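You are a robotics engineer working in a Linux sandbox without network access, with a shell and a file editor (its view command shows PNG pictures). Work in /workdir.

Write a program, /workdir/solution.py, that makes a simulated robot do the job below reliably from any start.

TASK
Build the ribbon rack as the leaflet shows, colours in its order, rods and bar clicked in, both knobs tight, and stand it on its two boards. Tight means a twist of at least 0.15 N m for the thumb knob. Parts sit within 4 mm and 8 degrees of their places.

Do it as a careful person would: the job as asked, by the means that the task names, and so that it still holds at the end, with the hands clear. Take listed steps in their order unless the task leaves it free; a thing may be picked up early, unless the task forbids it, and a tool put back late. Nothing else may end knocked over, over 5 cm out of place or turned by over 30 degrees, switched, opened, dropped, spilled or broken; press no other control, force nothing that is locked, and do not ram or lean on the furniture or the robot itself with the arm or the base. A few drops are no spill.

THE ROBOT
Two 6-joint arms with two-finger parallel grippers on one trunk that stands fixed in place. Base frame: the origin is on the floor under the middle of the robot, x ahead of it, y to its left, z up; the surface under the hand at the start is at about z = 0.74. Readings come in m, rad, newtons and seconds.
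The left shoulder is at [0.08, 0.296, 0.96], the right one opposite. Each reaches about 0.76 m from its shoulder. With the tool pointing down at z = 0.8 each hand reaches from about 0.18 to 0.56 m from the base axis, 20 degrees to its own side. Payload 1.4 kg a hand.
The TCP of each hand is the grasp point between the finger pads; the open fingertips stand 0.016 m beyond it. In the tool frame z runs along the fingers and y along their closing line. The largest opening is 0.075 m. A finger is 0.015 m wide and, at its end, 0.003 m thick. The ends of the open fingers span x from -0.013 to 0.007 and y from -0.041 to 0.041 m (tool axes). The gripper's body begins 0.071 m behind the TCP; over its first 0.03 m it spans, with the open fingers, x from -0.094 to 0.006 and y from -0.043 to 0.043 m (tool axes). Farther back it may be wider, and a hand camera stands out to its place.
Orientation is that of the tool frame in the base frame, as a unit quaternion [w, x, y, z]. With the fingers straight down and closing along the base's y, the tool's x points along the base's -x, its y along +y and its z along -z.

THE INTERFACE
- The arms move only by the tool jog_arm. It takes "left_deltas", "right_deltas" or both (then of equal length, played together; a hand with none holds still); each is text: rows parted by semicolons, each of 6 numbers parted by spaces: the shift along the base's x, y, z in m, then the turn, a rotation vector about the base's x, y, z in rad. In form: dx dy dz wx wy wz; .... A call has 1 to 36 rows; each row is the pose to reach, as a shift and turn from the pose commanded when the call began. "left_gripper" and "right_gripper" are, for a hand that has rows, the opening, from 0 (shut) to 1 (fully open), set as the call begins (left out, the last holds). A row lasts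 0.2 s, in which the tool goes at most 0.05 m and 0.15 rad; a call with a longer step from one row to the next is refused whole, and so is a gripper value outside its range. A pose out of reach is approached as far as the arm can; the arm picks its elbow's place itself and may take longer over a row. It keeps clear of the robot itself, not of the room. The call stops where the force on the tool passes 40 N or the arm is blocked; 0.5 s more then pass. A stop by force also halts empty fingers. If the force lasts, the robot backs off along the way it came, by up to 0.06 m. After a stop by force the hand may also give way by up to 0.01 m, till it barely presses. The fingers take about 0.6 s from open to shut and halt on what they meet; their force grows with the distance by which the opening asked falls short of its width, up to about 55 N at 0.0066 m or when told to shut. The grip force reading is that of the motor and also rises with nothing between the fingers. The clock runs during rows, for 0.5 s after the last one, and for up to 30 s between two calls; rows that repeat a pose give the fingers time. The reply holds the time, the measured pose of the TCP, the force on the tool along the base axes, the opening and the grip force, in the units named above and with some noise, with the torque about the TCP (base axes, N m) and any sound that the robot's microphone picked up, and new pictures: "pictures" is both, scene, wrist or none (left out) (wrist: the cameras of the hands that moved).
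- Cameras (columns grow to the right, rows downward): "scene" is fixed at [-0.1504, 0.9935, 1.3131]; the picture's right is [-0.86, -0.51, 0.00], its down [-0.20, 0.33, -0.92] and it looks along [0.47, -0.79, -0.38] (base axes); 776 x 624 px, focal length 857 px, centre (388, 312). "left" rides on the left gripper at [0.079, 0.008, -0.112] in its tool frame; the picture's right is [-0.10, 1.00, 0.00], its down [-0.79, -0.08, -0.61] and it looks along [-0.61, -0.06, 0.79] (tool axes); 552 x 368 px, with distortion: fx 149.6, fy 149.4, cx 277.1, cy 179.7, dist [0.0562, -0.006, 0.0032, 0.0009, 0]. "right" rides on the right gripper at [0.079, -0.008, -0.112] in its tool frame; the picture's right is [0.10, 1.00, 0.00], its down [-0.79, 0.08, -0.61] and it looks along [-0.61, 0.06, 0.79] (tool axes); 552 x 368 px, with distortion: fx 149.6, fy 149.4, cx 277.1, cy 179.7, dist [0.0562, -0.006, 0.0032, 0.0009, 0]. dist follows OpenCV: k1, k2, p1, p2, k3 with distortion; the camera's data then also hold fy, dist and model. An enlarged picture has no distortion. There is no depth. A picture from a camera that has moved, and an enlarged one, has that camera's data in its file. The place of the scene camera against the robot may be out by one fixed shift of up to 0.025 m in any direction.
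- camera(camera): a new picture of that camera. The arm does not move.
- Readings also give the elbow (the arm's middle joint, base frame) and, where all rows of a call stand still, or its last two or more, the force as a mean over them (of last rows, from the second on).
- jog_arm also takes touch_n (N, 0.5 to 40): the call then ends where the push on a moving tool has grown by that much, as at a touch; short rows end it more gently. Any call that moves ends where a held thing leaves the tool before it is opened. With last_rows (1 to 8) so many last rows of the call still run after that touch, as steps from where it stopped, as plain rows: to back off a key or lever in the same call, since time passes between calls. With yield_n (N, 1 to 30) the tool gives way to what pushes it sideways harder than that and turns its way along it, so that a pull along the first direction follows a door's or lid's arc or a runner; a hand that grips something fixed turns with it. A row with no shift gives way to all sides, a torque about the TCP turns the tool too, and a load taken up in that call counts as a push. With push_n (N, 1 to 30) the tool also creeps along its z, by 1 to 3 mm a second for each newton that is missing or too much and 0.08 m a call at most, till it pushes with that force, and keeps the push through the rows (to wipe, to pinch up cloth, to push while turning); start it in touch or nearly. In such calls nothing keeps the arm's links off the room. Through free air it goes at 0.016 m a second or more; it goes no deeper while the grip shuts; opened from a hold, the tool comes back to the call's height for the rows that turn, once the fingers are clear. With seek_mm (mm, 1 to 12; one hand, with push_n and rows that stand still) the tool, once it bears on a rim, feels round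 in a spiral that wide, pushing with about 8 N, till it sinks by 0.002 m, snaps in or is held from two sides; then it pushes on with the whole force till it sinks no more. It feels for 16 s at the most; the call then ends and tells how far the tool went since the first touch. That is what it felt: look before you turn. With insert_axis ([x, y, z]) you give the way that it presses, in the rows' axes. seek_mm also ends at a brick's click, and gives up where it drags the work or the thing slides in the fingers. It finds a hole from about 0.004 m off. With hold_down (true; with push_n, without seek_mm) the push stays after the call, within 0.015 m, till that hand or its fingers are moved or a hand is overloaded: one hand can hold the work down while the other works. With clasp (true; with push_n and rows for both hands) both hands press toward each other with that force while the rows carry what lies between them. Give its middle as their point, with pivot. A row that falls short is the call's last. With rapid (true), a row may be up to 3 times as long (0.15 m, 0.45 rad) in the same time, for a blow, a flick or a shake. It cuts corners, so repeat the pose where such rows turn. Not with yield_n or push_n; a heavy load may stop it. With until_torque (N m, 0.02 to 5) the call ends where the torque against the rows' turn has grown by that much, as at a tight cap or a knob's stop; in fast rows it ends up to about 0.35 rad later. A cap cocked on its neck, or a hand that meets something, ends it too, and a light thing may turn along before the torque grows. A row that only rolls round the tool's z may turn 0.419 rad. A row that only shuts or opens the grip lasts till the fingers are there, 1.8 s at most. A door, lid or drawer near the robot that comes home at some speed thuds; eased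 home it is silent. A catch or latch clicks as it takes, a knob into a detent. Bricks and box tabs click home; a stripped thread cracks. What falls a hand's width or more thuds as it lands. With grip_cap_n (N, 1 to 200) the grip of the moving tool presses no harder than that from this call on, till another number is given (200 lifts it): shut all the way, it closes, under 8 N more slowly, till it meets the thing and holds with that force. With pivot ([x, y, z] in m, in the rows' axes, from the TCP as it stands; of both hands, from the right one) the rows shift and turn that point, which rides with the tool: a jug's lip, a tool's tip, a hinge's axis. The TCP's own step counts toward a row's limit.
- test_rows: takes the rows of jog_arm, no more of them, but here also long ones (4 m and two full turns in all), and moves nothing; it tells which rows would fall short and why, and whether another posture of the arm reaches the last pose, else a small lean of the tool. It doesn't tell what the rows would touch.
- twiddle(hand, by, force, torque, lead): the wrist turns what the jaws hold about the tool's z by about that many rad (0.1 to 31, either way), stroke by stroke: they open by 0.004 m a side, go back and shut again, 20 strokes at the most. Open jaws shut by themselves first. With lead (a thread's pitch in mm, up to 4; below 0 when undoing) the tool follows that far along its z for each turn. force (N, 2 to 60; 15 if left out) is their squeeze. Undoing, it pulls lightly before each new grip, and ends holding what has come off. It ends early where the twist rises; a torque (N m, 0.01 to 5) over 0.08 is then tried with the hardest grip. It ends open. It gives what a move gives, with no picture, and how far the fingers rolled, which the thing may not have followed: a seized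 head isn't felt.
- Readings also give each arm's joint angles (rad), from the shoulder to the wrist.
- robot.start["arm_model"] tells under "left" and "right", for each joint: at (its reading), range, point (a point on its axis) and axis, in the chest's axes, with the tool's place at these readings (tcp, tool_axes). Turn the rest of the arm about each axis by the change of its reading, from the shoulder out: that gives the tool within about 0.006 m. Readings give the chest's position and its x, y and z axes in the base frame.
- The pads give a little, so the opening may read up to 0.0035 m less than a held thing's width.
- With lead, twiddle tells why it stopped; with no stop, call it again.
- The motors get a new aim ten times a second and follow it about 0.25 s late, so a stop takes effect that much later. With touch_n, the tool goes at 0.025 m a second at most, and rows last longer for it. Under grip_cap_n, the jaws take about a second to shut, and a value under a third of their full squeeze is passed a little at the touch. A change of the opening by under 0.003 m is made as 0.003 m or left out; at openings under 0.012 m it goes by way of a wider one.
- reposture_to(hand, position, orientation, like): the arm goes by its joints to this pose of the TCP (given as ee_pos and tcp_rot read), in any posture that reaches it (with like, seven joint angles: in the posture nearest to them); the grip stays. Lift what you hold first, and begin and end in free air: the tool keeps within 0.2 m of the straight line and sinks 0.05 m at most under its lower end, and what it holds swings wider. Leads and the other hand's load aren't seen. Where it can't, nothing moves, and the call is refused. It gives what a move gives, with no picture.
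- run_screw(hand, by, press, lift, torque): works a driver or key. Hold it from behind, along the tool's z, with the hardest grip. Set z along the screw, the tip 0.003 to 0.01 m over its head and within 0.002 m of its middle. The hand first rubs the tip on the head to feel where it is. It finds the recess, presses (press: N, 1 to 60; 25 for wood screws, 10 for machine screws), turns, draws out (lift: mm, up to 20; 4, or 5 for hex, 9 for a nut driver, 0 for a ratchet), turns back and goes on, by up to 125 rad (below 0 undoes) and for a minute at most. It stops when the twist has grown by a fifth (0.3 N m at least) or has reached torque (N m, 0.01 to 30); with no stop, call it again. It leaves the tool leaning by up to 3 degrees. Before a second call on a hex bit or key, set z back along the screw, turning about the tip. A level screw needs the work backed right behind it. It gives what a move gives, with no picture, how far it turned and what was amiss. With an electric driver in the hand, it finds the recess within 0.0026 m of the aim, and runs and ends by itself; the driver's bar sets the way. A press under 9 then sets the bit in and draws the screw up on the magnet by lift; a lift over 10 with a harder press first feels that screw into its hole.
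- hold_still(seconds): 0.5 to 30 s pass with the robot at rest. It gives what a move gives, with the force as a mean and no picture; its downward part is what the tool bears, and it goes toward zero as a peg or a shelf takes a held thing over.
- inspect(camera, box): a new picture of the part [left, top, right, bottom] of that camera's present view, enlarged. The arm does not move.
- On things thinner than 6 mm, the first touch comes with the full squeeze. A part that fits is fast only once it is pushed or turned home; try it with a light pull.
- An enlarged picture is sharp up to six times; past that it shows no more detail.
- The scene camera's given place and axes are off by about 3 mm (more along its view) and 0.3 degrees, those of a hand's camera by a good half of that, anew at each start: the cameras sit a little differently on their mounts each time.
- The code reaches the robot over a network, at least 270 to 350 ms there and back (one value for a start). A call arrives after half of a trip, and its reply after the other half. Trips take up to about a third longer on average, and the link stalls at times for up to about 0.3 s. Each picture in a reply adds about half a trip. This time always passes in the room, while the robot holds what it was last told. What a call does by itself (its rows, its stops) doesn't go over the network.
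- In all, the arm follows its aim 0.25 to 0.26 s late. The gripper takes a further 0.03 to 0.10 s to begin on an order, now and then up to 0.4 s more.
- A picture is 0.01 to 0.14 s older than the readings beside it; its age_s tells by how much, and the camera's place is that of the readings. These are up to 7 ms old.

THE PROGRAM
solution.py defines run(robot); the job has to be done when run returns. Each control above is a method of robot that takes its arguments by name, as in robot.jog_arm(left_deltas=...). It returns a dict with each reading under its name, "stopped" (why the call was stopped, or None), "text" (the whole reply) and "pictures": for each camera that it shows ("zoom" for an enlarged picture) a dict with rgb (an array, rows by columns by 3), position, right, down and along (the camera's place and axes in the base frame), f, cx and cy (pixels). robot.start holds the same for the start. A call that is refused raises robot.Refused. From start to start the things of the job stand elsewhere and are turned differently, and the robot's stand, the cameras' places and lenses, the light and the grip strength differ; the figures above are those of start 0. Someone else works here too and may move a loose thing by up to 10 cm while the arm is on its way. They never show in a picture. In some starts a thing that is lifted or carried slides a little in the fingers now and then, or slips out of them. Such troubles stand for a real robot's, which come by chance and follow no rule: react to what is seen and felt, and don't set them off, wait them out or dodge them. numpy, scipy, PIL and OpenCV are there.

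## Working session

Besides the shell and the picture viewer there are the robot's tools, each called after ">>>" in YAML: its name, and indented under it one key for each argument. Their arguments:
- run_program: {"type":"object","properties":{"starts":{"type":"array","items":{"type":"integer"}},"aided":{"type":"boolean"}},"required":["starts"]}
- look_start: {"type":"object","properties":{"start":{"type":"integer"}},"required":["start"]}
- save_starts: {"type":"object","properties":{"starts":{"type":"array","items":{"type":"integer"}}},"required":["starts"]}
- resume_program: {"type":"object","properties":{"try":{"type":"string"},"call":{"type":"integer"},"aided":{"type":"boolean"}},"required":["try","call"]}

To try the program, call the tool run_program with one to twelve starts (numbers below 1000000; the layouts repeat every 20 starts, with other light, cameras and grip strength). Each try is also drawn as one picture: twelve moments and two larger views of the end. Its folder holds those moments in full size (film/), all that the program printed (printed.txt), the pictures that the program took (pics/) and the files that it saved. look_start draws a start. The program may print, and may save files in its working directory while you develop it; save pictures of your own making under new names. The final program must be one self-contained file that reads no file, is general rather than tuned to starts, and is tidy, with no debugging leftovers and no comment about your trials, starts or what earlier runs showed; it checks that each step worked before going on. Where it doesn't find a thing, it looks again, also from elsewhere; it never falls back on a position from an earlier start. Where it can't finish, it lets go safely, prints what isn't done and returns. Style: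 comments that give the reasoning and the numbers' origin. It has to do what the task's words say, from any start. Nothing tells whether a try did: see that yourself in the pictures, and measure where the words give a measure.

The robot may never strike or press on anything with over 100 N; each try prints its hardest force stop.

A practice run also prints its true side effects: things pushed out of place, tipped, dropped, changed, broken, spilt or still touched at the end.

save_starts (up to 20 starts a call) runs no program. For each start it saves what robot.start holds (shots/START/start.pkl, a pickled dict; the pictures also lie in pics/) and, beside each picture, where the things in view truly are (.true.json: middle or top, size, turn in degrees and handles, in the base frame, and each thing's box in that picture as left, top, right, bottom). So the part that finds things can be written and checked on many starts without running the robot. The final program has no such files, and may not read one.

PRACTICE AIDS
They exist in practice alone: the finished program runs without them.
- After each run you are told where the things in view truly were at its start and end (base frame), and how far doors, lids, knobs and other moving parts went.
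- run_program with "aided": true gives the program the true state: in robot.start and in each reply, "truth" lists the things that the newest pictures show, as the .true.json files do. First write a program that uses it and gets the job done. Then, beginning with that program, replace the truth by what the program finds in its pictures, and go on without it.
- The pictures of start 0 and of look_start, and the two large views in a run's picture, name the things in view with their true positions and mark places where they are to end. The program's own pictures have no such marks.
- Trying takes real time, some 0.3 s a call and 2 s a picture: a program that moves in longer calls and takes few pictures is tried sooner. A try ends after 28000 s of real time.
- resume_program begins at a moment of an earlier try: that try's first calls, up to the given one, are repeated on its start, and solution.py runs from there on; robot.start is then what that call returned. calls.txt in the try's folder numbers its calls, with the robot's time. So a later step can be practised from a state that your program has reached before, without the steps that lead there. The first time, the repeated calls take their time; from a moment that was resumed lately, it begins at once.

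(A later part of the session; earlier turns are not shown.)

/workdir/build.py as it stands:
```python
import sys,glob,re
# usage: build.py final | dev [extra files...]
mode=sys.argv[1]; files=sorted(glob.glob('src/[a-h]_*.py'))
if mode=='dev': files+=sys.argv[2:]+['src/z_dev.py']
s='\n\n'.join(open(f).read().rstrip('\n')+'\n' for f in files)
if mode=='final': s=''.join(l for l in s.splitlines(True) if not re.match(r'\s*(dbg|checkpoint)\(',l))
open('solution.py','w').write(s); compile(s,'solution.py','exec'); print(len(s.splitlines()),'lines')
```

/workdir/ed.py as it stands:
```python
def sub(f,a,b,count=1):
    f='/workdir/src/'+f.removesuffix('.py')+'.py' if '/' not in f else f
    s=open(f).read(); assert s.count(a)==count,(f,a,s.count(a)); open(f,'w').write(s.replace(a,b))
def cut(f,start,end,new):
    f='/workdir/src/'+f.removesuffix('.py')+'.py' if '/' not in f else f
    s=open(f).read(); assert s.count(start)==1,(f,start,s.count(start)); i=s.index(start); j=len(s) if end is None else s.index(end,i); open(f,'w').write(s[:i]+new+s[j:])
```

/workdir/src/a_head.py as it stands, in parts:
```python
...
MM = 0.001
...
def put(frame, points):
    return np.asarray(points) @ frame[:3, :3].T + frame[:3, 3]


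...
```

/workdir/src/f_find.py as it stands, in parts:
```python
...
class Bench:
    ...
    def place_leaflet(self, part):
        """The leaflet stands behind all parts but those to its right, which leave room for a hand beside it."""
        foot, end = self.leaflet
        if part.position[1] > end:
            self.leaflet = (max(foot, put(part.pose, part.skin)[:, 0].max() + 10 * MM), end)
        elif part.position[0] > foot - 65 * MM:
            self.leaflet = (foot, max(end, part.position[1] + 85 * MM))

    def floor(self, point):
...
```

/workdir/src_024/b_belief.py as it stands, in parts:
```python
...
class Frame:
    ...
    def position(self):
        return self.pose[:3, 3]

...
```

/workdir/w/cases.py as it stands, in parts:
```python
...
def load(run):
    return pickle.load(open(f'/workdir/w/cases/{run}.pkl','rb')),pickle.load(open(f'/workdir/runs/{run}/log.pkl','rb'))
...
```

```bash
cd /workdir && cat src/g_plan.py src/z_dev.py
```

```text
# ---------------------------------------------------------------------------------------------------------------------
# Choosing grips and ways that the arm can reach and that touch nothing.

class Space:
    """What one arm has to keep clear of, as things now stand. The other hand can make room, so it counts only for a
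    move that is about to be made. Plans keep margins, of which `slack` (0 to 1) gives up the most."""

    def __init__(self, bench, arm, without=(), moving=False, slack=0.0):
        self.arm, self.leaflet = arm, bench.leaflet
        self.finger_gap, self.body_gap, self.joint_gap = (2 - 2.5 * slack) * MM, (10 - 5 * slack) * MM, 0.1 - 0.05 * slack
        things = [thing for thing in bench.solids() + bench.trays
                  if not thing.rides_on(arm) and thing not in without and (moving or thing.kind != "hand")]
        self.cloud = np.concatenate([put(thing.pose, thing.skin) for thing in things])
        self.known = {}

    def gap(self, block, frame):
        """How far a block is from everything else. The leaflet leans back by about 0.3."""
        corners = put(frame, block.corners)
        near = np.all((self.cloud > corners.min(axis=0) - 30 * MM) & (self.cloud < corners.max(axis=0) + 30 * MM), axis=1)
        (foot, end), skin = self.leaflet, np.r_[corners, put(frame, block.skin)]
        return min(block.distance(put(inverse(frame), self.cloud[near])), PLATE.distance(skin), skin[:, 2].min() - TABLE,
                   np.maximum(foot + 0.3 * (skin[:, 2] - TABLE) - skin[:, 0], end - skin[:, 1]).min())

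    def room(self, hand, opening):
        """Clearance to spare for the fingers and for the rest of the hand."""
        fingers = min(self.gap(block, hand @ pose([0, side * opening / 2, 0]))
                      for side, blocks in FINGERS.items() for block in blocks)
        return fingers - self.finger_gap, min(self.gap(block, hand) for block in BODY) - self.body_gap

    def ease(self, hand, opening, rise):
        """How comfortably the hand comes down by `rise` to this pose: up to 3, or minus infinity if it cannot."""
        key = (opening, rise, *np.round(hand[:3].ravel(), 3))
            self.known[key] = -np.inf
            ends = [hand, shifted(hand, rise * UP)]
            leeway = min(self.arm.leeway(end) for end in ends)
            if leeway > self.joint_gap:
                fingers, body = np.min([self.room(end, opening) for end in ends], axis=0)
                eye, tip = put(hand, self.arm.mount[:3, 3]), put(hand, [[0, 0, 15 * MM]])
                if min(fingers, body) > 0 and not screens(PLATE.planes - [0, 0, 0, 5 * MM], eye, tip)[0]:
                    self.known[key] = np.minimum([leeway / 0.5, fingers / (5 * MM), body / (12 * MM)], 1).sum()
                    self.known[key] -= 0.15 * abs(self.arm.solve(hand)[0][5])

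    def way(self, goal, opening, load):
        """Corners of a way up, over and down, no higher than need be."""
        def spare(hand):
            gaps = self.room(hand, opening)
            return min(gaps if load is None else (*gaps, self.gap(load, hand) - 3 * MM))

        def corner(hand, height, pull):
            # High up the arm reaches less far, so the corners may have to be drawn in.
            inward = unit((self.arm.points[0] - hand[:3, 3]) * [1, 1, 0])
            return shifted(hand, pull * inward + max(height - hand[2, 3], 0) * UP)

        def clear(hand):
            # Moving fast, the arm strays by some millimetres; near the ends it may be as close as they are.
            need = min(8 * MM, *(gap + 0.1 * np.linalg.norm(hand[:3, 3] - at) - 1 * MM for at, gap in ends))
            return self.arm.leeway(hand) > least and spare(hand) > need

        start = self.arm.pose
        ends = [(hand[:3, 3], spare(hand)) for hand in (start, goal)]
        # The shortest turn of the hand may lead through the last joint's stop; the mean of the joints does not.
        halfway = self.arm.kinematics((self.arm.angles + self.arm.solve(goal)[0]) / 2)[0][:3, :3]
        least = min(0.05, self.arm.leeway(start) - 0.02)
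        for height in np.arange(min(start[2, 3], goal[2, 3]), 1.1, 20 * MM):
            for pulls in ((0, 0), (0.05, 0), (0, 0.05), (0.05, 0.05), (-0.05, 0), (0, -0.05)):
                first, last = corner(start, height, pulls[0]), corner(goal, height, pulls[1])
                middle = pose((first[:3, 3] + last[:3, 3]) / 2, halfway)
                legs = [(first, middle), (middle, last), (start, first), (last, goal)]
                if all(clear(hand) for leg in legs for hand in steps(*leg, 12 * MM)):
                    return first, middle, last, goal
        raise Mishap("there is no clear way for the arm")


def spun(frame):
    """The poses of a round part that differ only in how it is turned about its axis."""
    return [frame @ pose(axes=turn(angle * DEG * UP)) for angle in range(0, 360, 15)]


def pinch(point, yaw, pitch):
    """A hand's pose with the middle of its pads' last 18 mm at a point."""
    axes = tool_axes(yaw, pitch * DEG)
    return pose(point - axes @ [-2 * MM, 0, 8 * MM], axes)


def grips(part):
    """Ways to take a part from above, in its own axes: the hand's pose and a mark against it. A leaning hand reaches
    farther, an upright one nearer."""
    def at(along, height, yaw, pitch):
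        # The fingertips' lowest corner stays about 4 mm above what the part lies on.
        return pinch(np.array([0, along, height + 4.5 * abs(np.sin(pitch * DEG))]) * MM, yaw, pitch)

    if part.kind == "board":
        return [(at(along, 12.5, yaw, pitch), abs(along) / 60 + abs(pitch - 10) / 60)
                for along in (0, -20, 20, -40, 40) for yaw in (np.pi / 2, -np.pi / 2) for pitch in (-10, 0, 10, 20, 30, 38)]
    if part.on_side:
        # The fingertips lean back, so that the hand is not quite level when it has turned the part upright. On a rod
        # they come as near to the floor as they may.
        heights = (58 * MM, 76 * MM) if part.kind == "rod" else (part.skin[:, 2].mean(),)
        lift = max(0, 11.8 * MM - part.skin[:, 0].max())
        return [(pose(axes=turn(yaw_of(-part.pose[2, :2]) * UP)) @ pinch(np.array([-lift, 0, height]), 0, pitch), abs(pitch - 62) / 40)
                for height in heights for pitch in (56, 62, 68, 74)]
    height, pitches, best = {"rod": (58, (12, 22, 32), 22), "roll": (12.5, (-18, -8, 0, 8, 18, 28), 12),
                             "knob": (12.5, (-15, 0, 12, 24), 0)}[part.kind]
    return [(frame @ at(0, height, 0, pitch), abs(pitch - best) / 40) for frame in spun(pose()) for pitch in pitches]


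def girth(part):
    """A part's width between the fingers, and the opening to come and go with."""
    width = {"board": BOARD_WIDTH, "rod": 11.5 * MM, "roll": 2 * ROLL_RADIUS, "knob": 2 * KNOB_RADIUS,
             "rack": BOARD_THICK}[part.kind]
    return width, min(OPENING, width + 16 * MM)


def stroke(arm, knob):
    """Poses of a hand on a knob, 0.1 rad apart, for the longest turn to the right that the arm can make. An upright
    hand feels the twist best; one that leans a little reaches some 35 mm farther."""
    point, runs = knob.position + 13.5 * MM * UP, []
    for pitch in (0, 6):
        hands = [pinch(point, yaw_of(point - arm.points[0]) - step / 10, pitch) for step in range(-18, 19)]
        runs += [list(run) for reachable, run in groupby(hands, lambda hand: arm.leeway(hand) > 0.15) if reachable]
    return max(runs, key=len, default=[])


def tipped(point, yaw, angle):
    """The rack's pose when it is tipped about the teal board's square-cornered edge, whose middle is at `point`."""
    return pose(point, turn(yaw * UP) @ turn([0, angle, 0])) @ pose([-BOARD_WIDTH / 2, 0, 0])


# The rack is taken by the closing board's thickness, at the edge that ends on top. Midway between the rods, where its
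# weight is centred, the rolls leave room for a finger to go 14 mm deep.
RACK_PINCH = np.array([5 * MM - BOARD_WIDTH / 2, (HOLES["middle"][1] + HOLES["far"][1]) / 2, SPAN + 1.5 * BOARD_THICK])
RACK_GRIP = pose(RACK_PINCH, turn([0, -np.pi / 2, 0])) @ pinch(np.zeros(3), np.pi / 2, 5)


class Goal:
    """Where a part is to go: poses on a frame (None: the table) that would all do, and the height to come down from."""

    def __init__(self, onto, seats, rise):
        self.onto, self.seats, self.rise = onto, seats, rise

    def world(self, seat):
        return seat if self.onto is None else self.onto.pose @ seat

    def best(self, space, part, hold):
        """The ease of the best seat for a part that lies in the hand as `hold`, and that seat."""
        rated = [(space.ease(self.world(seat) @ inverse(hold), girth(part)[1], self.rise), seat) for seat in self.seats]
        return max([(-np.inf, None)] + rated, key=lambda pair: pair[0])
# ===================== development harness (not part of the final program) =====================
import sys as _sys, types as _types, pickle as _pickle, time as _time, os as _os, traceback as _tb
np.set_printoptions(precision=2, suppress=True, linewidth=220)
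_mod = _types.ModuleType('sol'); _sys.modules['sol'] = _mod
for _k, _v in list(globals().items()):
    if isinstance(_v, type) and _v.__module__ == Belief.__module__ and _k != 'Belief':
        _v.__module__ = 'sol'; setattr(_mod, _k, _v)
Belief.__module__ = 'sol'; _mod.Belief = Belief
DEV = _types.SimpleNamespace(n=0, log=[], truth=None, pic=None, out='.', trace=[], job=None, overlay=None, time=0, save=True)

def dbg(*a):
    DEV.trace.append('[%d] ' % DEV.n + ' '.join(str(x) for x in a))

def _pack(reply):
    r = dict(reply); r['pictures'] = {}
    for k, p in (reply.get('pictures') or {}).items():
        p = dict(p); p['rgb'] = cv2.imencode('.png', np.ascontiguousarray(p['rgb']))[1].tobytes(); r['pictures'][k] = p
    return r

def _unpack(reply):
    r = dict(reply); r['pictures'] = {}
    for k, p in reply['pictures'].items():
        p = dict(p); p['rgb'] = cv2.imdecode(np.frombuffer(p['rgb'], np.uint8), 1); r['pictures'][k] = p
    return r

_KNOWN = ('time', 'left_', 'right_', 'chest', 'left joints', 'right joints', 'truth')
def _extra(text):
    return ' | '.join(l for l in text.split('\n') if l.strip() and not l.startswith(_KNOWN))[:420]

class _Robot:
    def __init__(s, robot):
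        s._r = robot; s.start = robot.start; s.Refused = robot.Refused
        DEV.log.append(('start', None, _pack(robot.start))); DEV.truth = robot.start.get('truth')
    def __reduce__(s): return (str, ('robot',))
    def __getattr__(s, name):
        def call(**kw):
            try:
                reply = getattr(s._r, name)(**kw)
            except s.Refused as e:
                DEV.n += 1; DEV.log.append((name, kw, str(e))); dbg(name, 'REFUSED', e); raise
            DEV.n += 1; DEV.log.append((name, kw, _pack(reply)))
            if reply.get('truth'): DEV.truth = reply['truth']
            if reply.get('pictures'): _flush(); DEV.pic = DEV.n
            if 'left_ee_pos' in reply:
                DEV.time = reply['time']
                h = kw.get('hand') or ('left' if 'left_deltas' in kw else 'right')
                o = {k: (round(v, 3) if isinstance(v, float) else np.round(v, 2).tolist() if isinstance(v, list) else v) for k, v in kw.items() if not k.endswith('deltas') and k != 'hand'}
                d = kw.get(h + '_deltas', '0 0 0 0 0 0').split(';'); last = np.array(d[-1].split(), float)
                dbg('  ~', name[:4], h[0], '%dr' % len(d), (last[:3] * 1e3).round(1), '%.1f°' % np.degrees(np.linalg.norm(last[3:])), o or '', '->', (np.array(reply[h + '_ee_pos']) * 1e3).round(1),
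                    'F', np.array(reply[h + '_wrist_force']).round(0), *(('T', np.array(reply[h + '_torque'])) if name == 'twiddle' or abs(np.array(reply[h + '_torque'])).max() > .12 else ()), 'w %.1f' % (reply[h + '_gripper_width'] * 1e3), 't%.0f' % reply['time'], reply['stopped'] or '', _extra(reply['text']))
            return reply
        return call

def _flush():
    if DEV.overlay is not None and DEV.save:
        cv2.imwrite('%s/v%03d.jpg' % (DEV.out, DEV.pic or 0), DEV.overlay[..., ::-1], [cv2.IMWRITE_JPEG_QUALITY, 88])
    DEV.overlay = None

_match_init, _match_accept = Match.__init__, Match.accept
def _init(s, picture, part, others, *a, **k):
    _match_init(s, picture, part, others, *a, **k); s._pic = picture
    if DEV.overlay is None: DEV.overlay = np.clip(picture.rgb, 0, 255).astype(np.uint8).copy()
    if s.count >= 10:
        for p, h in zip(s.outline.pixels, s.hits):
            cv2.circle(DEV.overlay, tuple(((p - .5) * 16).astype(int).tolist()), 10, (0, 255, 0) if h else (255, 0, 255), -1, cv2.LINE_AA, 4)
        dbg('    match', part.name, 'q %.2f n %d s %.1f' % (s.quality, s.count, s.surprise), 'mm', (s.twist[:3] * 1e3).round(1), 'deg', np.degrees(s.twist[3:]).round(1), 'f %.0f' % picture.lens.focal[0])
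    else: dbg('    match', part.name, 'unseen', s.count)
def _accept(s):
    _match_accept(s); dbg('      took', s.part.name, _where(s.part))
    for hook in getattr(DEV, 'hooks', []): hook(s)
Match.__init__, Match.accept = _init, _accept

def _where(f):
    p = f.pose
    return '%s yaw %.1f tilt %.1f' % ((p[:3, 3] * 1e3).round(1), np.degrees(yaw_of(p[:3, 0])), np.degrees(angle_between(p[:3, 2], UP)))

def _where_hand(p):
    return '%s yaw %.0f pitch %.0f' % ((p[:3, 3] * 1e3).round(0), np.degrees(yaw_of(np.cross(p[:3, 1], UP))), np.degrees(np.arctan2(p[:3, 2] @ unit(np.cross(p[:3, 1], UP)), -p[2, 2])))

def checkpoint(job, label):
    dbg('=====', label, 't %.0f cpu %.0f' % (DEV.time, _time.process_time()))
    if DEV.save: _pickle.dump((job, label, DEV.n), open('%s/ck%03d_%s.pkl' % (DEV.out, DEV.n, label), 'wb'))

def restore(path, robot):
    job, label, DEV.n = _pickle.load(open(path, 'rb'))
    job.robot = robot
    for arm in (job.left, job.right): arm.robot = robot
    return job, label

_run = run
def run(robot):
    try:
        _run(_Robot(robot))
    except Exception:
        print(_tb.format_exc()[-1500:]); dbg(_tb.format_exc())
    finally:
        _flush()
        open(DEV.out + '/trace.txt', 'w').write('\n'.join(DEV.trace) + '\n')
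        if DEV.save and not getattr(DEV, 'offline', False): _pickle.dump(DEV.log, open('log.pkl', 'wb'))
        print('calls', DEV.n, 'pics', sum(1 for l in DEV.log if isinstance(l[2], dict) and l[2]['pictures']), 'cpu %.0f' % _time.process_time())
```

```bash
cd /workdir && sed -n 1,290p src/h_job.py
```

```text
# ---------------------------------------------------------------------------------------------------------------------
# Handling parts.

class Hands(Bench):
    """Finds, fetches and sets down parts with whichever arm suits."""

    NUDGED, MOVED = doubt(3, 0.5, 0.3, 3), doubt(10, 1, 0.5, 10)
    SLID, SLID_FAR = doubt(0.8, 0.8, 1.2, 0.5), doubt(5, 5, 10, 5)

    def __init__(self, robot):
        super().__init__(robot)
        self.random = np.random.default_rng(0)
        self.attempt = 0        # at the present step; later ones keep smaller margins and leave more to chance

    def travel(self, arm, goal, opening=None, exact=False):
        load = [put(inverse(arm.pose) @ part.pose, part.skin[::3]) for part in self.riders(arm)]
        load = Block(np.concatenate(load)) if load else None
        corners = Space(self, arm, moving=True).way(goal, max(arm.width, opening or 0), load)
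        self.guard(arm, arm.move(*corners, opening=opening, exact=exact))

    def guard(self, arm, reply):
        """Checks that a move went through, and that what the hand held is still there."""
        for part in self.parts:
            if part.parent is arm and arm.width + PAD_GIVE < girth(part)[0] - 4 * MM:
                part.attach(None)
                part.found, part.fallen = False, True
                raise Mishap(f"the {part.name} is not in the fingers")
        if reply["stopped"]:
            raise Mishap(f"the {arm.side} arm was stopped: {reply['stopped']}")

    def station(self, arm, goal):
        if np.linalg.norm(twist_between(arm.pose, goal) * [1, 1, 1, 0.3, 0.3, 0.3]) > 25 * MM:
            self.travel(arm, goal, OPENING if not self.riders(arm) else None)

    def make_room(self, arm, point):
        """Takes the other arm away if it is near where this one is to work."""
        other = self.other(arm)
        if (other.pose[1, 3] - point[1]) * other.sign < 0.23:
            self.park(other)

    def park(self, arm):
        self.station(arm, pose([0.28, 0.44 * arm.sign, 0.97], tool_axes(0, 12 * DEG)))

    def watch(self, arm):
        """Holds a camera where it sees the rack from the side, through the gap between its fingers."""
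        rack = self.base.position
        self.station(arm, pose([rack[0], rack[1] + 0.28 * arm.sign, 0.91], tool_axes(-90 * DEG * arm.sign, 30 * DEG)))

    def other(self, arm):
        return self.right if arm is self.left else self.left

    def overlook(self, arm, x=0.30, y=0.22):
        self.travel(arm, pose([x, y * arm.sign, 0.99], tool_axes(0, 12 * DEG)))
        return arm.picture()

    def survey(self):
        """Finds all the parts, and learns how the cameras sit from the look of their own fingertips."""
        for arm in self.arms:
            arm.move(pose([0.30, 0.22 * arm.sign, 0.99], tool_axes(0, 12 * DEG)), opening=OPENING)
            self.see(arm.picture(arm.tips.edges(arm.camera.position)["at"]), arm.tips)
        for arm, parts in ((self.left, [self.base, *self.rolls.values()]),
                           (self.right, [self.lid, *self.rods, self.bar, *self.knobs])):
            overview = arm.picture()
            if self.base.found:
                self.look(arm, self.base)
            for part in parts:
                self.spot(arm, overview, part)
        # The fingers may have hidden some. The bar comes last, as it is found by way of the rods.
        for part in sorted(self.parts, key=lambda part: part is self.bar):
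            if not part.found:
                self.find(part)
        self.place_trays()

    def find(self, part):
        """Looks for a part from one place after another, and then once more in case it has fallen over."""
        dbg("find", part.name)
        arms = sorted(self.arms, key=lambda arm: -arm.sign * part.position[1])
        for part.fallen in sorted({part.fallen, True}):
            for x, y in ((0.30, 0.22), (0.38, 0.05), (0.26, 0.36), (0.26, 0.05)):
                for arm in arms:
                    self.make_room(arm, [x, y * arm.sign])
                    if self.spot(arm, self.overlook(arm, x, y), part):
                        if self.surveyed:
                            self.place_leaflet(part)
                        return
        raise Trouble(f"the {part.name} is nowhere to be seen")

    def track(self, arm, part, *doubts):
        """Learns where a part is from a picture, allowing for more and more that may have happened to it."""
        before = self.belief.cov.copy()
        for sigma in doubts:
            part.loosen(sigma)
            if self.look(arm, part, margin=10 + 1500 * sigma[0])[0]:
                return True
        self.belief.cov = before
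        return False

    def keep_track(self, part, *arms):
        """Looks at a part on the table with these cameras; at least one has to see it."""
        if not any([self.track(arm, part, np.zeros(6), self.NUDGED, self.MOVED) for arm in arms]):
            part.found = False
            raise Mishap(f"the {part.name} is not where it was")

    def confirm(self, arm, part):
        """Checks that a part sits on the rack as it should, with either camera."""
        for count, eye in enumerate([arm, self.other(arm)] * 2):
            if count == 2:
                self.watch(eye)
            elif count == 3:
                self.overlook(eye, self.base.position[0] - 0.04, 0.14)
            if self.track(eye, self.base, np.zeros(6), self.NUDGED, self.MOVED) and self.look(eye, part)[0]:
                return
        part.attach(None)
        part.found, part.fallen = False, True
        raise Mishap(f"the {part.name} does not sit as it should")

    def choose(self, part, goal=None):
        """The best arm and grip for taking a part to its goal, or None."""
        rated = []
        carried, slack = [part] + self.riders(part), min(self.attempt / 4, 0.6)
        half = girth(part)[1] / MM / 2
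        jaws = taper((16, -6, 7, -half, half), (-14, -28, 7, -half, half))
        for arm in self.arms:
            here, there = Space(self, arm, slack=slack), Space(self, arm, carried, slack=slack)
            for grip, mark in grips(part):
                hand = part.pose @ grip
                ease = here.ease(hand, girth(part)[1], self.headroom(part, hand))
                # Nothing else, such as a tray's rim, may come between the fingers.
                between = there.gap(jaws, hand)
                if ease > 0 and between > 0.5 * MM:
                    ease += min(between / (3 * MM), 1) + (goal.best(there, part, inverse(grip))[0] if goal else 0)
                    rated.append((ease - mark + 0.2 * self.attempt * self.random.normal(), arm, grip))
        ease, *choice = max(rated, key=lambda entry: entry[0], default=[-np.inf])
        dbg("choose", part.name, "%.2f" % ease, *([choice[0].side, _where_hand(part.pose @ choice[1])] if choice else []))
        return choice if ease > -np.inf else None

    def headroom(self, part, hand):
        """How far over its grip the hand has to be for the fingertips to clear the part by about 15 mm."""
        return round(put(part.pose, part.skin)[:, 2].max() + 32 * MM - hand[2, 3], 2)

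    def pick(self, arm, part, grip):
        self.make_room(arm, part.position)
        rise = self.headroom(part, part.pose @ grip)
        self.travel(arm, shifted(part.pose @ grip, rise * UP), girth(part)[1], exact=True)
        self.keep_track(part, arm)
        arm.settle(shifted(part.pose @ grip, rise * UP), 3 * MM)
        self.guard(arm, arm.move(part.pose @ grip, exact=True, touch_n=6))
        self.keep_track(part, arm)
        arm.settle(part.pose @ grip, 1.2 * MM, touch_n=6)
        arm.grip(0)
        if abs(arm.width + PAD_GIVE - girth(part)[0]) > 2 * MM:
            arm.grip(girth(part)[1])
            arm.move(shifted(arm.pose, rise * UP), stride=15 * MM)
            part.loosen(self.NUDGED)
            raise Mishap(f"the fingers did not close on the {part.name} alone")
        part.attach(arm)
        part.sunk = part.fallen = False
        part.loosen(doubt(1, 0.5, 1, 1))
        self.guard(arm, arm.move(shifted(arm.pose, 25 * MM * UP), stride=8 * MM))
        self.check_hold(arm, part)

    def check_hold(self, arm, part):
        if not self.track(arm, part, self.SLID, self.SLID_FAR):
            raise Mishap(f"the {part.name} lies oddly in the fingers")

    def fetch(self, part, goal):
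        """Gets a part into a hand that can take it to its goal. Gives the arm and the seat."""
        for _ in range(4):
            if not part.found:
                self.find(part)
            if part.parent not in self.arms:
                choice = self.choose(part, goal) or self.choose(part, self.stopover(part, goal))
                self.pick(choice[0], part, choice[1])
            arm = part.parent
            seat = goal.best(Space(self, arm, slack=1), part, part.local)[1]
            if seat is not None:
                return arm, seat
            self.lay(part, self.stopover(part, goal))
        raise Mishap(f"no grip suits the {part.name}")

    def free_places(self, part, near, rests):
        """Poses of a part on the table or a tray, clear of all else, the nearest to a point first. `rests` are its
        poses on a floor at the origin."""
        cloud, shape = Space(self, self.left, [part] + self.riders(part)).cloud, Block(part.skin[::3])
        spots = [(x, y) for x in np.arange(self.front + 50 * MM, 0.46, 25 * MM) for y in np.arange(-0.3, 0.31, 25 * MM)]
        for spot in sorted(spots, key=lambda spot: np.linalg.norm(spot - near[:2]) + 2 * abs(spot[0] - 0.33)):
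            for rest in rests:
                frame = shifted(rest, [*spot, self.floor(spot)])
                if shape.distance(put(inverse(frame), cloud)) > 12 * MM:
                    yield frame

    def stopover(self, part, goal):
        """A free place that the part can be taken to now, and to its goal from there."""
        parent, local = part.parent, part.local
        halfway = (goal.world(goal.seats[0])[:3, 3] + part.position) / 2
        places = self.free_places(part, halfway, rests(part, part.on_side, 30))
        # An upright rod would topple.
        if (part.kind != "rod" or part.on_side) and (parent in self.arms or self.choose(part)):
            for frame in islice(places, 300):
                stop = Goal(None, spun(frame) if part.round and not part.on_side else [frame], 25 * MM)
                if parent in self.arms:
                    there = stop.best(Space(self, parent, slack=0.6), part, local)[1] is not None
                else:
                    there = self.choose(part, stop)
                part.parent, part.local = None, frame
                onward = there and self.choose(part, goal)
                part.parent, part.local = parent, local
                if onward:
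                    return stop
        part.found = parent in self.arms
        raise Mishap(f"the {part.name} cannot be taken to its place")

    def put_by(self, part):
        """Frees a hand of a part that may lie anyhow in its fingers, by lowering it until it touches."""
        arm = part.parent
        space, rest = Space(self, arm, slack=1), pose(axes=part.pose[:3, :3])
        rest[2, 3] = -put(rest, part.skin)[:, 2].min()
        for frame in self.free_places(part, part.position, [rest]):
            hand = frame @ inverse(part.local)
            if space.ease(hand, girth(part)[1], 25 * MM) > -np.inf:
                self.make_room(arm, hand[:3, 3])
                self.travel(arm, shifted(hand, 25 * MM * UP))
                arm.creep(shifted(hand, -3 * MM * UP), touch_n=4)
                self.let_go(arm, part, None, frame, self.MOVED, self.headroom(part, arm.pose))
                part.found, part.fallen = False, True
                return
        raise Mishap(f"there is no room to put the {part.name} down")

    def withdraw(self):
        """Puts down what is still held, and takes both hands up and away."""
        for arm in self.arms:
            with suppress(Mishap, self.robot.Refused):
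                for part in self.parts:
                    if part.parent is arm:
                        self.put_by(part)
                self.park(arm)

    def bring(self, part, goal):
        """Fetches a part and holds it over its seat. Gives the arm, and the hand's pose for any height over the seat."""
        if goal.onto is not None and not self.base.found:
            self.find(self.base)
        arm, seat = self.fetch(part, goal)

        def aim(height):
            return shifted(goal.world(seat), height * UP) @ inverse(part.local)

        self.make_room(arm, goal.world(seat)[:3, 3])
        self.travel(arm, aim(goal.rise), exact=True)
        return arm, aim

    def let_go(self, arm, part, onto, local, sigma, rise):
        arm.press(0)
        arm.grip(girth(part)[1] - 4 * MM)
        part.assume(onto, local, sigma)
        arm.move(shifted(arm.pose, rise * UP), stride=15 * MM)

    def lay(self, part, goal):
        """Puts a part down on the table or a tray."""
        arm, aim = self.bring(part, goal)
        self.check_hold(arm, part)
        self.set_down(arm, part, aim(0) @ part.local)

    def set_down(self, arm, part, seat):
        arm.creep(shifted(seat, -1.5 * MM * UP) @ inverse(part.local), touch_n=4)
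        self.guard(arm, arm.press(1))
        seat = pose([*part.position[:2], seat[2, 3]], seat[:3, :3])
        self.let_go(arm, part, None, seat, doubt(3, 0.3, 0.1, 2), self.headroom(part, arm.pose))
        self.keep_track(part, arm)

    def line_up(self, arm, part, aim, height, landmarks):
        """Holds a part just over where it goes in, by what both cameras see of it and of the rack. One camera alone
        cannot tell well how far away a thing is."""
        self.check_hold(arm, part)
        self.watch(self.other(arm))
        self.keep_track(self.base, *self.arms)
        for _ in range(2):
            self.look(self.other(arm), part, also=landmarks, margin=30)
            arm.settle(aim(height), 0.8 * MM, touch_n=4)
            self.look(arm, part, *landmarks)
        arm.settle(aim(height), 0.6 * MM, touch_n=4)

    def feel_in(self, arm, part, aim, mouth):
        """Lowers a part 5 mm into a fit whose rim it meets at the height `mouth`. If it stops on the rim, the soft arm
        presses with only 3 N, but may drag the rack a little. So the rack is looked at anew, and after three misses
        spots round about are tried."""
        # Going down, the joints' friction takes the hand off its line, mostly outward.
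        stray = 0.9 * MM * unit((arm.pose[:3, 3] - arm.points[0])[:2])
        for shift in [np.zeros(2)] * 3 + [radius * np.array([np.cos(angle), np.sin(angle)])
                                          for radius in (1.2 * MM, 2.4 * MM) for angle in np.arange(5) * 144 * DEG]:
            self.guard(arm, arm.creep(shifted(aim(mouth - 5 * MM), [*shift - stray, 0])))
```

```bash
cd /workdir && sed -n 290,560p src/h_job.py
```

```text
            self.guard(arm, arm.creep(shifted(aim(mouth - 5 * MM), [*shift - stray, 0])))
            miss = twist_between(aim(mouth - 5 * MM), arm.pose)
            dbg("feel", part.name, shift * 1e3, stray * 1e3, miss[:3] * 1e3)
            if miss[2] < 2.3 * MM:
                return True
            stray += 0.4 * (miss[:2] - shift)
            arm.move(shifted(aim(mouth + 3 * MM), [*shift - stray, 0]))
            self.base.loosen(doubt(1.5, 0, 0, 1))
            part.loosen(doubt(0.2, 0.2, 0.3, 0.2))
            self.look(self.other(arm), part, self.base)
        return False

    def back_out(self, arm, aim, height, message):
        arm.press(0)
        arm.move(shifted(arm.pose, (aim(height)[2, 3] - arm.pose[2, 3]) * UP), stride=8 * MM)
        raise Mishap(message)


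# ---------------------------------------------------------------------------------------------------------------------
# The job, in the leaflet's order.

STACKS = {"far": ["purple", "blue", "pink", "black"], "middle": ["red", "orange", "yellow", "green"]}
TIGHT = 0.23    # N m; 0.15 is asked for, and the reading has some 0.03 of noise and as much of friction in it


class Job(Hands):
    def lane(self):
        """How far ahead the rack's middle is to be, and the y of the trays' rims to its right and left. Both upright
        hands reach only about 0.45 m from their shoulders, so it is kept near."""
        x = max(0.32, self.front + BOARD_LENGTH / 2 - 35 * MM)
        left, right = (put(tray.pose, tray.skin) for tray in self.trays)
        left, right = (rim[np.abs(rim[:, 0] - x) < BOARD_LENGTH / 2 + 5 * MM, 1] for rim in (left, right))
        return x, right.max(), left.min()

    @property
    def front(self):
        """x of the trays' near ends. The table reaches at least 30 mm nearer."""
        return min(put(tray.pose, tray.skin)[:, 0].min() for tray in self.trays)

    def lay_base(self):
        x, right, left = self.lane()
        y = np.clip(-0.01, right + 48 * MM, left - 48 * MM)
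        self.lay(self.base, Goal(None, [pose([x, y, TABLE], turn(-90 * DEG * UP))], 25 * MM))

    def plant(self, rod, hole):
        seat = pose(HOLES[hole] + BOARD_THICK * UP)
        arm, aim = self.bring(rod, Goal(self.base, spun(seat), TENON + 15 * MM))

        self.line_up(arm, rod, aim, TENON + 4 * MM, [self.base])
        if not self.feel_in(arm, rod, aim, TENON):
            self.back_out(arm, aim, TENON + 15 * MM, f"the {rod.name} did not find its hole")
        self.guard(arm, arm.creep(shifted(arm.pose, (aim(-1 * MM)[2, 3] - arm.pose[2, 3]) * UP)))
        self.base.loosen(doubt(2, 0, 0, 2))
        dbg("proud", (arm.pose[2, 3] - aim(0)[2, 3]) * 1e3)
        # It clicks in at 12 to 18 N.
        if not any("snap" in arm.press(newtons)["text"] for newtons in (14, 20, 26, 32)):
            self.back_out(arm, aim, TENON + 15 * MM, f"the {rod.name} did not click in")
        self.let_go(arm, rod, self.base, seat, doubt(0.1, 0.2, 0.3, 0), self.headroom(rod, arm.pose))
        self.confirm(arm, rod)

    def thread(self, colour, hole):
        roll, rod = self.rolls[colour], self.posts[hole]
        level = sum(ROLL_HEIGHTS[below] for below in STACKS[hole][:STACKS[hole].index(colour)])
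        # The stud would meet the palm, so the lowest rolls slide the last part of the way by themselves.
        start = max(level, 50 * MM)
        top = SPAN + STUD - start
        arm, aim = self.bring(roll, Goal(rod, spun(pose(start * UP)), top + 15 * MM))
        self.line_up(arm, roll, aim, top + 4 * MM, [self.base, rod])
        # The bore passes the stud freely, but can catch on the rod's shoulder, 2 mm below its top.
        if not self.feel_in(arm, roll, aim, SPAN - 2 * MM - start):
            self.back_out(arm, aim, top + 15 * MM, f"the {roll.name} did not go onto its rod")
        space = Space(self, arm)
        low = min([0] + [height for height in np.arange(level - start, 0, 2 * MM)
                         if space.room(aim(height), arm.width)[1] > -5 * MM])
        self.guard(arm, arm.creep(aim(low)))
        dbg("roll at", put(inverse(rod.pose), roll.position) * 1e3, "wanted", (start + low) * 1e3)
        self.base.loosen(doubt(1, 0, 0, 1))
        self.let_go(arm, roll, rod, pose(level * UP), doubt(0.7, 0.5, 0.5, 0), aim(top + 15 * MM)[2, 3] - arm.pose[2, 3])
        self.confirm(arm, roll)

    def close(self):
        seat = pose((BOARD_THICK + SPAN) * UP)
        arm, aim = self.bring(self.lid, Goal(self.base, [seat], STUD + 15 * MM))
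        self.line_up(arm, self.lid, aim, STUD + 4 * MM, [self.base, self.bar, *self.rods])
        if not (self.feel_in(arm, self.lid, aim, STUD) and self.feel_in(arm, self.lid, aim, PIN - 1 * MM)):
            self.back_out(arm, aim, STUD + 15 * MM, "the closing board did not go onto the studs")
        self.guard(arm, arm.creep(aim(-2 * MM)))
        self.base.loosen(doubt(1, 0, 0, 1))
        dbg("lid at", put(inverse(self.base.pose), self.lid.position) * 1e3)
        self.let_go(arm, self.lid, self.base, seat, doubt(0.5, 0.5, 0.5, 0.5), 45 * MM)
        self.confirm(arm, self.lid)

    def cap(self, knob, hole):
        rod, tip = self.posts[hole], STUD - BOARD_THICK
        seat = pose((SPAN + BOARD_THICK) * UP)
        arm, aim = self.bring(knob, Goal(rod, spun(seat), tip + 15 * MM))
        self.line_up(arm, knob, aim, tip + 4 * MM, [self.base, self.lid, rod])
        if not self.feel_in(arm, knob, aim, tip):
            self.back_out(arm, aim, tip + 15 * MM, "the knob did not go onto its stud")
        # The thread takes hold about 4 mm above the board.
        self.guard(arm, arm.creep(aim(3 * MM)))
        self.base.loosen(doubt(1, 0, 0, 1))
        self.let_go(arm, knob, rod, shifted(seat, 4 * MM * UP), doubt(0.2, 1, 0.5, 0), self.headroom(knob, arm.pose))
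        self.confirm(arm, knob)

    def tighten(self, knob):
        """Screws a knob down stroke by stroke. The hand pushes down as it turns, as only the table's friction keeps
        the rack from turning along."""
        if not self.base.found:
            self.find(self.base)
        arm = max((self.right, self.left), key=lambda arm: len(stroke(arm, knob)))
        self.make_room(arm, knob.position)
        self.travel(arm, shifted(stroke(arm, knob)[0], 25 * MM * UP), 45 * MM, exact=True)
        twist = 0
        # Four turns of 1 mm take about eight strokes.
        for _ in range(24):
            self.keep_track(self.base, arm)
            self.look(arm, knob, margin=20)
            hands = stroke(arm, knob)
            arm.settle(hands[0], 1 * MM)
            arm.grip(0)
            dbg("stroke", len(hands), "gap", (knob.local[2, 3] - SPAN - BOARD_THICK) * 1e3)
            if abs(arm.width + PAD_GIVE - girth(knob)[0]) < 2.5 * MM:
                twist = self.screw(arm, knob, len(hands) - 1, seated=twist > 0.1)
            arm.press(0)
            arm.grip(45 * MM)
            self.base.loosen(doubt(2, 0, 0, 3))
            knob.loosen(doubt(0, 0.5, 0, 0))
            if twist >= TIGHT:
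                arm.move(shifted(arm.pose, 25 * MM * UP), stride=15 * MM)
                self.keep_track(self.base, arm)
                self.look(arm, knob, margin=20)
                dbg("tight, gap", (knob.local[2, 3] - SPAN - BOARD_THICK) * 1e3)
                if knob.local[2, 3] > SPAN + BOARD_THICK + 1.5 * MM:
                    raise Mishap("the knob stuck before it was down")
                return
            here = np.argmin([np.linalg.norm(twist_between(arm.pose, hand)[3:]) for hand in hands])
            self.guard(arm, arm.move(*hands[here:0:-12], hands[0]))
        raise Mishap("the knob does not get tight")

    def screw(self, arm, knob, count, seated):
        """Turns a gripped knob by up to `count` tenths of a radian: quickly until it seats, and then bit by bit under
        a harder push until it is tight. Gives the last twist felt."""
        arm.press(10)
        start, twists = arm.pose, [0, 0]
        path = [arm.reading_for(swivelled(start, knob.position, -step / 10 * UP)) for step in range(count + 1)]
        if not seated:
            rows = [arm.pressing(10, reading) for reading in path[1:35]]
            if not arm.jog(rows + rows[-1:] * 2, until_torque=0.12)["stopped"]:
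                return 0
        here = np.argmin([np.linalg.norm(twist_between(arm.reading, reading)[3:]) for reading in path])
        # Under 30 N the rack begins to turn along at about 0.28 N m.
        self.guard(arm, arm.press(30))
        for reading in path[here + 1:]:
            rows = steps(arm.command, arm.pressing(30, reading), 30 * MM)
            self.guard(arm, arm.jog(rows + rows[-1:] * 3))
            twists.append(arm.torque[2])
            dbg("twist", arm.torque, arm.force)
            if min(twists[-2:]) >= TIGHT:
                break
        return min(twists[-2:])

    def take_rack(self, arm):
        """Gets the rack into the hand, 15 mm above the table."""
        rack = self.base

        def hand(back):
            return rack.pose @ swivelled(RACK_GRIP, RACK_PINCH, [0, lean, 0]) @ pose([0, 0, -back])

        # While the rack lies flat, this grip needs a level hand, which the wrist cannot quite give. So the hand leans,
        # grips lightly, and lets the rack swing into line with its fingers as it lifts.
        for lean in np.arange(0, 21, 2) * DEG:
            if min(arm.leeway(hand(0)), arm.leeway(hand(30 * MM))) > 0.25:
                break
        dbg("lean", lean / DEG)
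        self.watch(self.other(arm))
        self.travel(arm, hand(30 * MM), girth(rack)[1], exact=True)
        for back in (22 * MM, 0):
            self.keep_track(rack, *self.arms)
            self.guard(arm, arm.move(hand(back), exact=True, touch_n=6))
        self.keep_track(rack, arm)
        arm.settle(hand(0), 1.2 * MM, touch_n=6)
        arm.grip(0, grip_cap_n=10)
        arm.move(shifted(arm.pose, (15 * MM + BOARD_WIDTH * np.sin(lean)) * UP), stride=3 * MM)
        arm.grip(0, grip_cap_n=200)
        rack.assume(arm, inverse(RACK_GRIP), doubt(3, 1, 1.5, 3))
        self.guard(arm, arm.move(arm.pose))
        self.check_hold(arm, rack)

    def stand_up(self):
        """Tips the rack to the right, onto the boards' square-cornered edges, and sets it down between the trays."""
        arm, rack = self.left, self.base
        rack.kind = rack.name = "rack"
        if not rack.found:
            self.find(rack)
        if rack.parent is not arm:
            self.take_rack(arm)
        x, right, left = self.lane()
        spot = np.array([x, min(left - 20 * MM, max(0.07, right + 140 * MM)), TABLE])
        edge, yaw = put(rack.pose, [BOARD_WIDTH / 2, 0, 0]), yaw_of(rack.pose[:3, 1]) - np.pi / 2
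        # The edge gets over its spot in the first half of the turn, so a slip would leave the rack between the trays.
        angles = np.linspace(angle_between(rack.axis, UP), np.pi / 2, 13)[1:]
        path = [tipped(edge + share * (spot + 15 * MM * UP - edge), yaw - share * wrapped(yaw + np.pi / 2), angle)
                for share, angle in zip(np.minimum(np.arange(1, 13) / 6, 1), angles)]
        self.guard(arm, arm.move(*(frame @ inverse(rack.local) for frame in path), exact=True))
        self.check_hold(arm, rack)
        self.look(self.other(arm), rack, margin=20)
        seat = tipped(spot, -np.pi / 2, np.pi / 2)
        self.guard(arm, arm.move(shifted(seat, 7 * MM * UP) @ inverse(rack.local), exact=True))
        self.set_down(arm, rack, seat)

    def steps(self):
        self.posts = dict(zip(("middle", "far"), self.rods))
        yield "finding the parts", self.survey
        yield "laying the teal board", self.lay_base
        for hole, rod in {"bar": self.bar, **self.posts}.items():
            yield f"clicking the {rod.name} into the {hole} hole", partial(self.plant, rod, hole)
        for layer in range(4):
            for hole, colours in STACKS.items():
                yield f"putting on the {colours[layer]} roll", partial(self.thread, colours[layer], hole)
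        yield "putting on the closing board", self.close
        for knob, hole in zip(self.knobs, STACKS):
            yield f"putting a knob on the {hole} rod", partial(self.cap, knob, hole)
            yield f"tightening the {hole} knob", partial(self.tighten, knob)
        yield "standing the rack up", self.stand_up

    def persist(self, name, step):
        """Tries a step until it works."""
        for self.attempt in range(8):
            try:
                # A new grip may help where the old one keeps failing. A rod would topple if it were put down.
                for part in self.parts:
                    if self.attempt % 4 == 3 and part.parent in self.arms and part.kind in ("board", "roll", "knob"):
                        self.put_by(part)
                return step()
            except (Mishap, self.robot.Refused) as mishap:
                print(f"While {name}: {mishap}.")
                dbg("MISHAP", mishap)
        raise Trouble(f"{name} failed again and again")


def run(robot):
    job = Job(robot)
    undone = list(job.steps())
    try:
        while undone:
            checkpoint(job, undone[0][0].replace(" ", "_"))
            job.persist(*undone[0])
            del undone[0]
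        print("The rack is built and stands on its boards.")
    except Trouble as trouble:
        print(f"Giving up, as {trouble}. Not done: {'; '.join(name for name, _ in undone)}.")
    checkpoint(job, "end")
    job.withdraw()
```

```bash
cd /workdir && cat w/pl.py w/x_full.py && cat w/t1.py | head -50 && cat w/lay.py | head -40
```

```text
from mock import *
import time
for n in map(int,sys.argv[2:]):
    b=stand_in(n); t=time.time(); out=[]
    for name,step in b.steps():
        k=len(S.DEV.trace)
        try: step()
        except (Mishap,Trouble) as e: out.append('FAIL %s: %s'%(name,e)); break
        tr=S.DEV.trace[k:]; ch=[l for l in tr if 'choose' in l]
        if sys.argv[1]=='v': print(name,*tr[:6],sep='\n   ')
        if ch: out.append(ch[-1].split('yaw')[0].split('[')[1].split()[-1][0]+ch[-1].split()[-1]+('*%d'%len(ch) if len(ch)>1 else '')+('!' if any('LEEWAY' in l for l in tr) else ''))
    print(n,'%.0fs'%(time.time()-t),(b.base.position[:2]*1e3).round(),*out,flush=True)
_run0 = run
def run(robot):
    init = Job.__init__
    def keep(s, r): init(s, r); DEV.job = s
    Job.__init__ = keep
    _run0(robot)
    job = DEV.job
    for arm in job.arms: job.overlook(arm)
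from mock import *
for n in range(20):
    b=Job(R(n)); fill(b,n); b.place_trays()
    second=sorted((r.position for r in b.rods+[b.bar]),key=lambda a:a[1])[1]
    print(n,'socket',second[:2]*1e3,'leaflet',np.array(b.leaflet)*1e3,'knobs',*[(k.position*1e3).round() for k in b.knobs],'base',b.base.position[:2]*1e3)
import pickle,json,glob,numpy as np
def layout(n):
    T={}
    for f in glob.glob(f'/workdir/shots/{n}/pics/*.true.json'):
        for t in json.load(open(f))['things']:
            if 'centre' in t: T[(t['name'],tuple(np.round(t['centre'],3)))]=t
    out={}
    for (nm,_),t in T.items(): out.setdefault(nm,[]).append(t)
    return out
if __name__=='__main__':
  np.set_printoptions(precision=2,suppress=True,linewidth=200)
  for n in range(20):
    L=layout(n)
    if n==0: print({k:(len(v),v[0]['size']) for k,v in L.items()})
    g=lambda nm:[np.array(t['centre']) for t in L.get(nm,[])]
    R=np.array(g('ribbon roll'))
    print(n,'base',g('rack end board')[0][:2],L['rack end board'][0]['yaw'],'rolls x %.2f-%.2f y %.2f-%.2f'%(R[:,0].min(),R[:,0].max(),R[:,1].min(),R[:,1].max()),'lid',*[a[:2] for a in g('closing board')],'bar',*[a[:2] for a in g('guide bar')],'knobs',*g('thumb knob'))
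```

```bash
cd /workdir && cat > w/e2.py <<'EOF'
import sys; sys.path.insert(0,'/workdir')
from ed import *
sub('f_find','''        foot, end = self.leaflet
        if part.position[1] > end:
            self.leaflet = (max(foot, put(part.pose, part.skin)[:, 0].max() + 10 * MM), end)
        elif part.position[0] > foot - 65 * MM:
            self.leaflet = (foot, max(end, part.position[1] + 85 * MM))
''','''        foot, end = self.leaflet
        if part.position[1] > end + 40 * MM:
            self.leaflet = (max(foot, put(part.pose, part.skin)[:, 0].max() + 10 * MM), end)
        elif part.position[0] > foot - 65 * MM:
            self.leaflet = (foot, max(end, part.position[1] + 85 * MM))
''')
EOF
python w/e2.py && python build.py dev w/x_full.py && cd w && python t1.py && nproc && (for i in "0 1 2 3 4" "5 6 7 8 9" "10 11 12 13 14" "15 16 17 18 19"; do python pl.py q $i & done; wait)
```

```text
1943 lines
0 socket [ 533. -186.] leaflet [ 598. -286.] knobs [ 399. -260.  744.] [ 471. -236.  744.] base [434.  14.]
1 socket [ 520. -295.] leaflet [ 585. -395.] knobs [ 501. -438.  740.] [ 464. -338.  744.] base [475. -83.]
2 socket [ 543. -227.] leaflet [ 610.83 -327.  ] knobs [ 476. -271.  744.] [ 347. -383.  740.] base [512.   6.]
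3 socket [ 506. -135.] leaflet [ 571. -235.] knobs [ 331. -195.  744.] [ 457. -189.  744.] base [451.  91.]
4 socket [ 506. -175.] leaflet [ 571. -232.] knobs [ 358. -264.  740.] [ 551. -317.  740.] base [466.  24.]
5 socket [ 456. -289.] leaflet [ 521. -348.] knobs [ 500. -433.  740.] [ 306. -444.  740.] base [422. -87.]
6 socket [ 434. -212.] leaflet [ 501.19 -312.  ] knobs [ 361. -250.  744.] [ 256. -360.  740.] base [327.  -6.]
7 socket [ 480. -202.] leaflet [ 545. -302.] knobs [ 361. -332.  740.] [ 297. -339.  740.] base [410.  30.]
8 socket [ 518. -186.] leaflet [ 583. -286.] knobs [ 406. -242.  744.] [ 281. -351.  740.] base [405.  16.]
9 socket [ 437. -238.] leaflet [ 503.19 -250.  ] knobs [ 516. -335.  740.] [ 352. -377.  740.] base [344. -82.]
10 socket [ 454. -225.] leaflet [ 519. -325.] knobs [ 238. -280.  744.] [ 360. -405.  740.] base [296. -36.]
11 socket [ 457. -305.] leaflet [ 522. -405.] knobs [ 319. -436.  740.] [ 234. -450.  740.] base [294. -83.]
12 socket [ 495. -265.] leaflet [ 560. -355.] knobs [ 543. -440.  740.] [ 412. -464.  740.] base [380. -46.]
13 socket [ 480. -232.] leaflet [ 550.19 -279.  ] knobs [ 533. -364.  740.] [ 436. -414.  740.] base [484. -35.]
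14 socket [ 454. -242.] leaflet [ 519. -257.] knobs [ 289. -419.  740.] [ 514. -342.  740.] base [343.   7.]
15 socket [ 495. -199.] leaflet [ 560. -299.] knobs [ 321. -240.  744.] [ 358. -369.  740.] base [404. -39.]
16 socket [ 461. -196.] leaflet [ 526. -296.] knobs [ 235. -332.  740.] [ 250. -247.  744.] base [356.  19.]
17 socket [ 507. -255.] leaflet [ 572. -355.] knobs [ 489. -392.  740.] [ 314. -276.  744.] base [420.   5.]
18 socket [ 533. -241.] leaflet [ 626.37 -341.  ] knobs [ 396. -269.  744.] [ 408. -319.  744.] base [548. -35.]
19 socket [ 456. -224.] leaflet [ 521. -324.] knobs [ 237. -412.  740.] [ 316. -369.  740.] base [391.  -9.]
2
10 32s [320.  47.] r0 r22 r32 r32 l18 l18 l-18 l28 l18 l-18 l28 l18 r10 r-15 r0
5 35s [320.  10.] r0 r22 r32 r32 r18 l18 l-18 l18 l18 l-18 l18 l28 r10 r12 r0
0 35s [320.  70.] l-10 r22 r32 r32 l18 l18 r28 l18 l18 l18 l18 l18 r10 r12 r0
15 40s [320.  70.] r-10*7 r22 r32 r32 l18 l18 r28 l28 l18 l18 l28 l18 r10 r12 r0
6 31s [320.  70.] l0 r22 r32 r32 l18 l18 l-18 l28 l18 l-18 l28 l18 r10 r12 r0
11 35s [320.  10.] r0 r22 r32 r32 r18 r8 l-18 l18 l18 l-18 l28 l28 r10 r12 r-15
16 31s [320.  70.] l0 r22 r32 r32 l18 l18 l-18 l18 l18 l-18 l18 l18 r10 r-15 r-15
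1 43s [320.  15.] r-10*7 r22 r32 r32 l18 r18 l28 l18 l18 r18 l18 l8 r10 r12 r0
7 33s [320.  70.] l0 r22 r32 r32 l18 l18 l-18 l18 l18 l-18 l18 l18 r10 r12 r0
12 35s [320.  46.] l-10 r22 r32 r32 l18 l18 l18 l18 l18 l18 l28 l18 r10 r12 r0
17 35s [320.  70.] r10 r22 r32 r32 l18 l18 r18 l18 l18 l18 l28 l18 r10 r12 r0
2 33s [320.  70.] r20 r22 r32 r32 l18 l18 l18 l18 l18 l18 l18 l18 r10 r12 r0
8 36s [320.  85.] l0 r22 r32 r32 l18 l18 r28 l18 l18 l8 l18 l8 r10 r12 r0
13 33s [320.  67.] l38 r22 r32 r32 l18 l18 l18 l28 l18 l18 l28 l18 r10 r12 r0
18 33s [320.  70.] l38 r22 r32 r32 l18 l18 l18 l18 l18 l18 l28 l18 r10 r12 r0
3 37s [320.  97.] r-10*7 r22 r32 r32 l18 l18 l18 l18 l18 l18 l28 l8 r0 r12 r12
9 32s [320.  68.] l-10 r22 r32 r32 l18 l18 l-18 l28 l18 l-18 l28 l18 r10 r12 r0
14 35s [320.  70.] r0 r22 r32 r32 l18 r18 l-18 l28 l18 l-18 l28 l18 r10 r12 r0
19 31s [320.  70.] r0 r22 r32 r32 l18 r18 l-18 l18 l18 l-18 l28 l18 r10 r-15 r0
4 27s [320.  81.] l10 r22 r32 r32 l18 l18 r18 l18 l18 l18 l18 l18 r10 r12 r12
```

```bash
cd /workdir && ls w/*.py && ls runs | tail -30 && cat w/x_survey.py 2>/dev/null; python - <<'EOF'
import pickle,glob
L=pickle.load(open(sorted(glob.glob('/workdir/runs/024*'))[0]+'/log.pkl','rb'))
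print(L[0][2]['truth'][:3])
print({t['name'] for t in L[0][2]['truth']})
EOF
```

```text
w/bl.py
w/cases.py
w/chk.py
w/dims.py
w/dump.py
w/e1.py
w/e2.py
w/empty.py
w/fr.py
w/geo.py
w/id.py
w/kp.py
w/lay.py
w/lf.py
w/mock.py
w/pic.py
w/pl.py
w/rect.py
w/reg.py
w/slides.py
w/smoke.py
w/st.py
w/su.py
w/su2.py
w/su3.py
w/t.py
w/t1.py
w/t2.py
w/t3.py
w/t4.py
w/t5.py
w/t6.py
w/t7.py
w/t8.py
w/teal.py
w/teal2.py
w/tips.py
w/tips2.py
w/vw.py
w/x_full.py
w/x_knob1.py
w/x_knob2.py
w/x_knob3.py
w/x_resume.py
008_start0
009_start14
009_start4
010_start14
011_start14
012_start4
013_start14
014_start0
014_start14
015_start0
015_start14
016_start14
017_start14
018_start0
018_start4
018_start6
019_start4
020_start4
021_start4
022_start4
023_start18
023_start2
023_start5
023_start9
024_start1
024_start18
024_start3
024_start5
024_start7
024_start8
[{'name': 'rack end board', 'centre': [0.475, -0.083, 0.747], 'size': [0.058, 0.172, 0.014], 'yaw': 115.0, 'tilt': 0, 'foot_top_z': [0.74, 0.754]}, {'name': 'closing board', 'centre': [0.375, -0.253, 0.751], 'size': [0.058, 0.172, 0.014], 'yaw': -92.0, 'tilt': 0, 'foot_top_z': [0.744, 0.758]}, {'name': 'ribbon roll', 'centre': [0.366, 0.083, 0.753], 'size': [0.052, 0.052, 0.018], 'yaw': -90.0, 'tilt': 0, 'foot_top_z': [0.744, 0.762]}]
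{'closing board', 'guide bar', 'thumb knob', 'ribbon roll', 'rod tray', 'rack end board', 'reel rod'}
```

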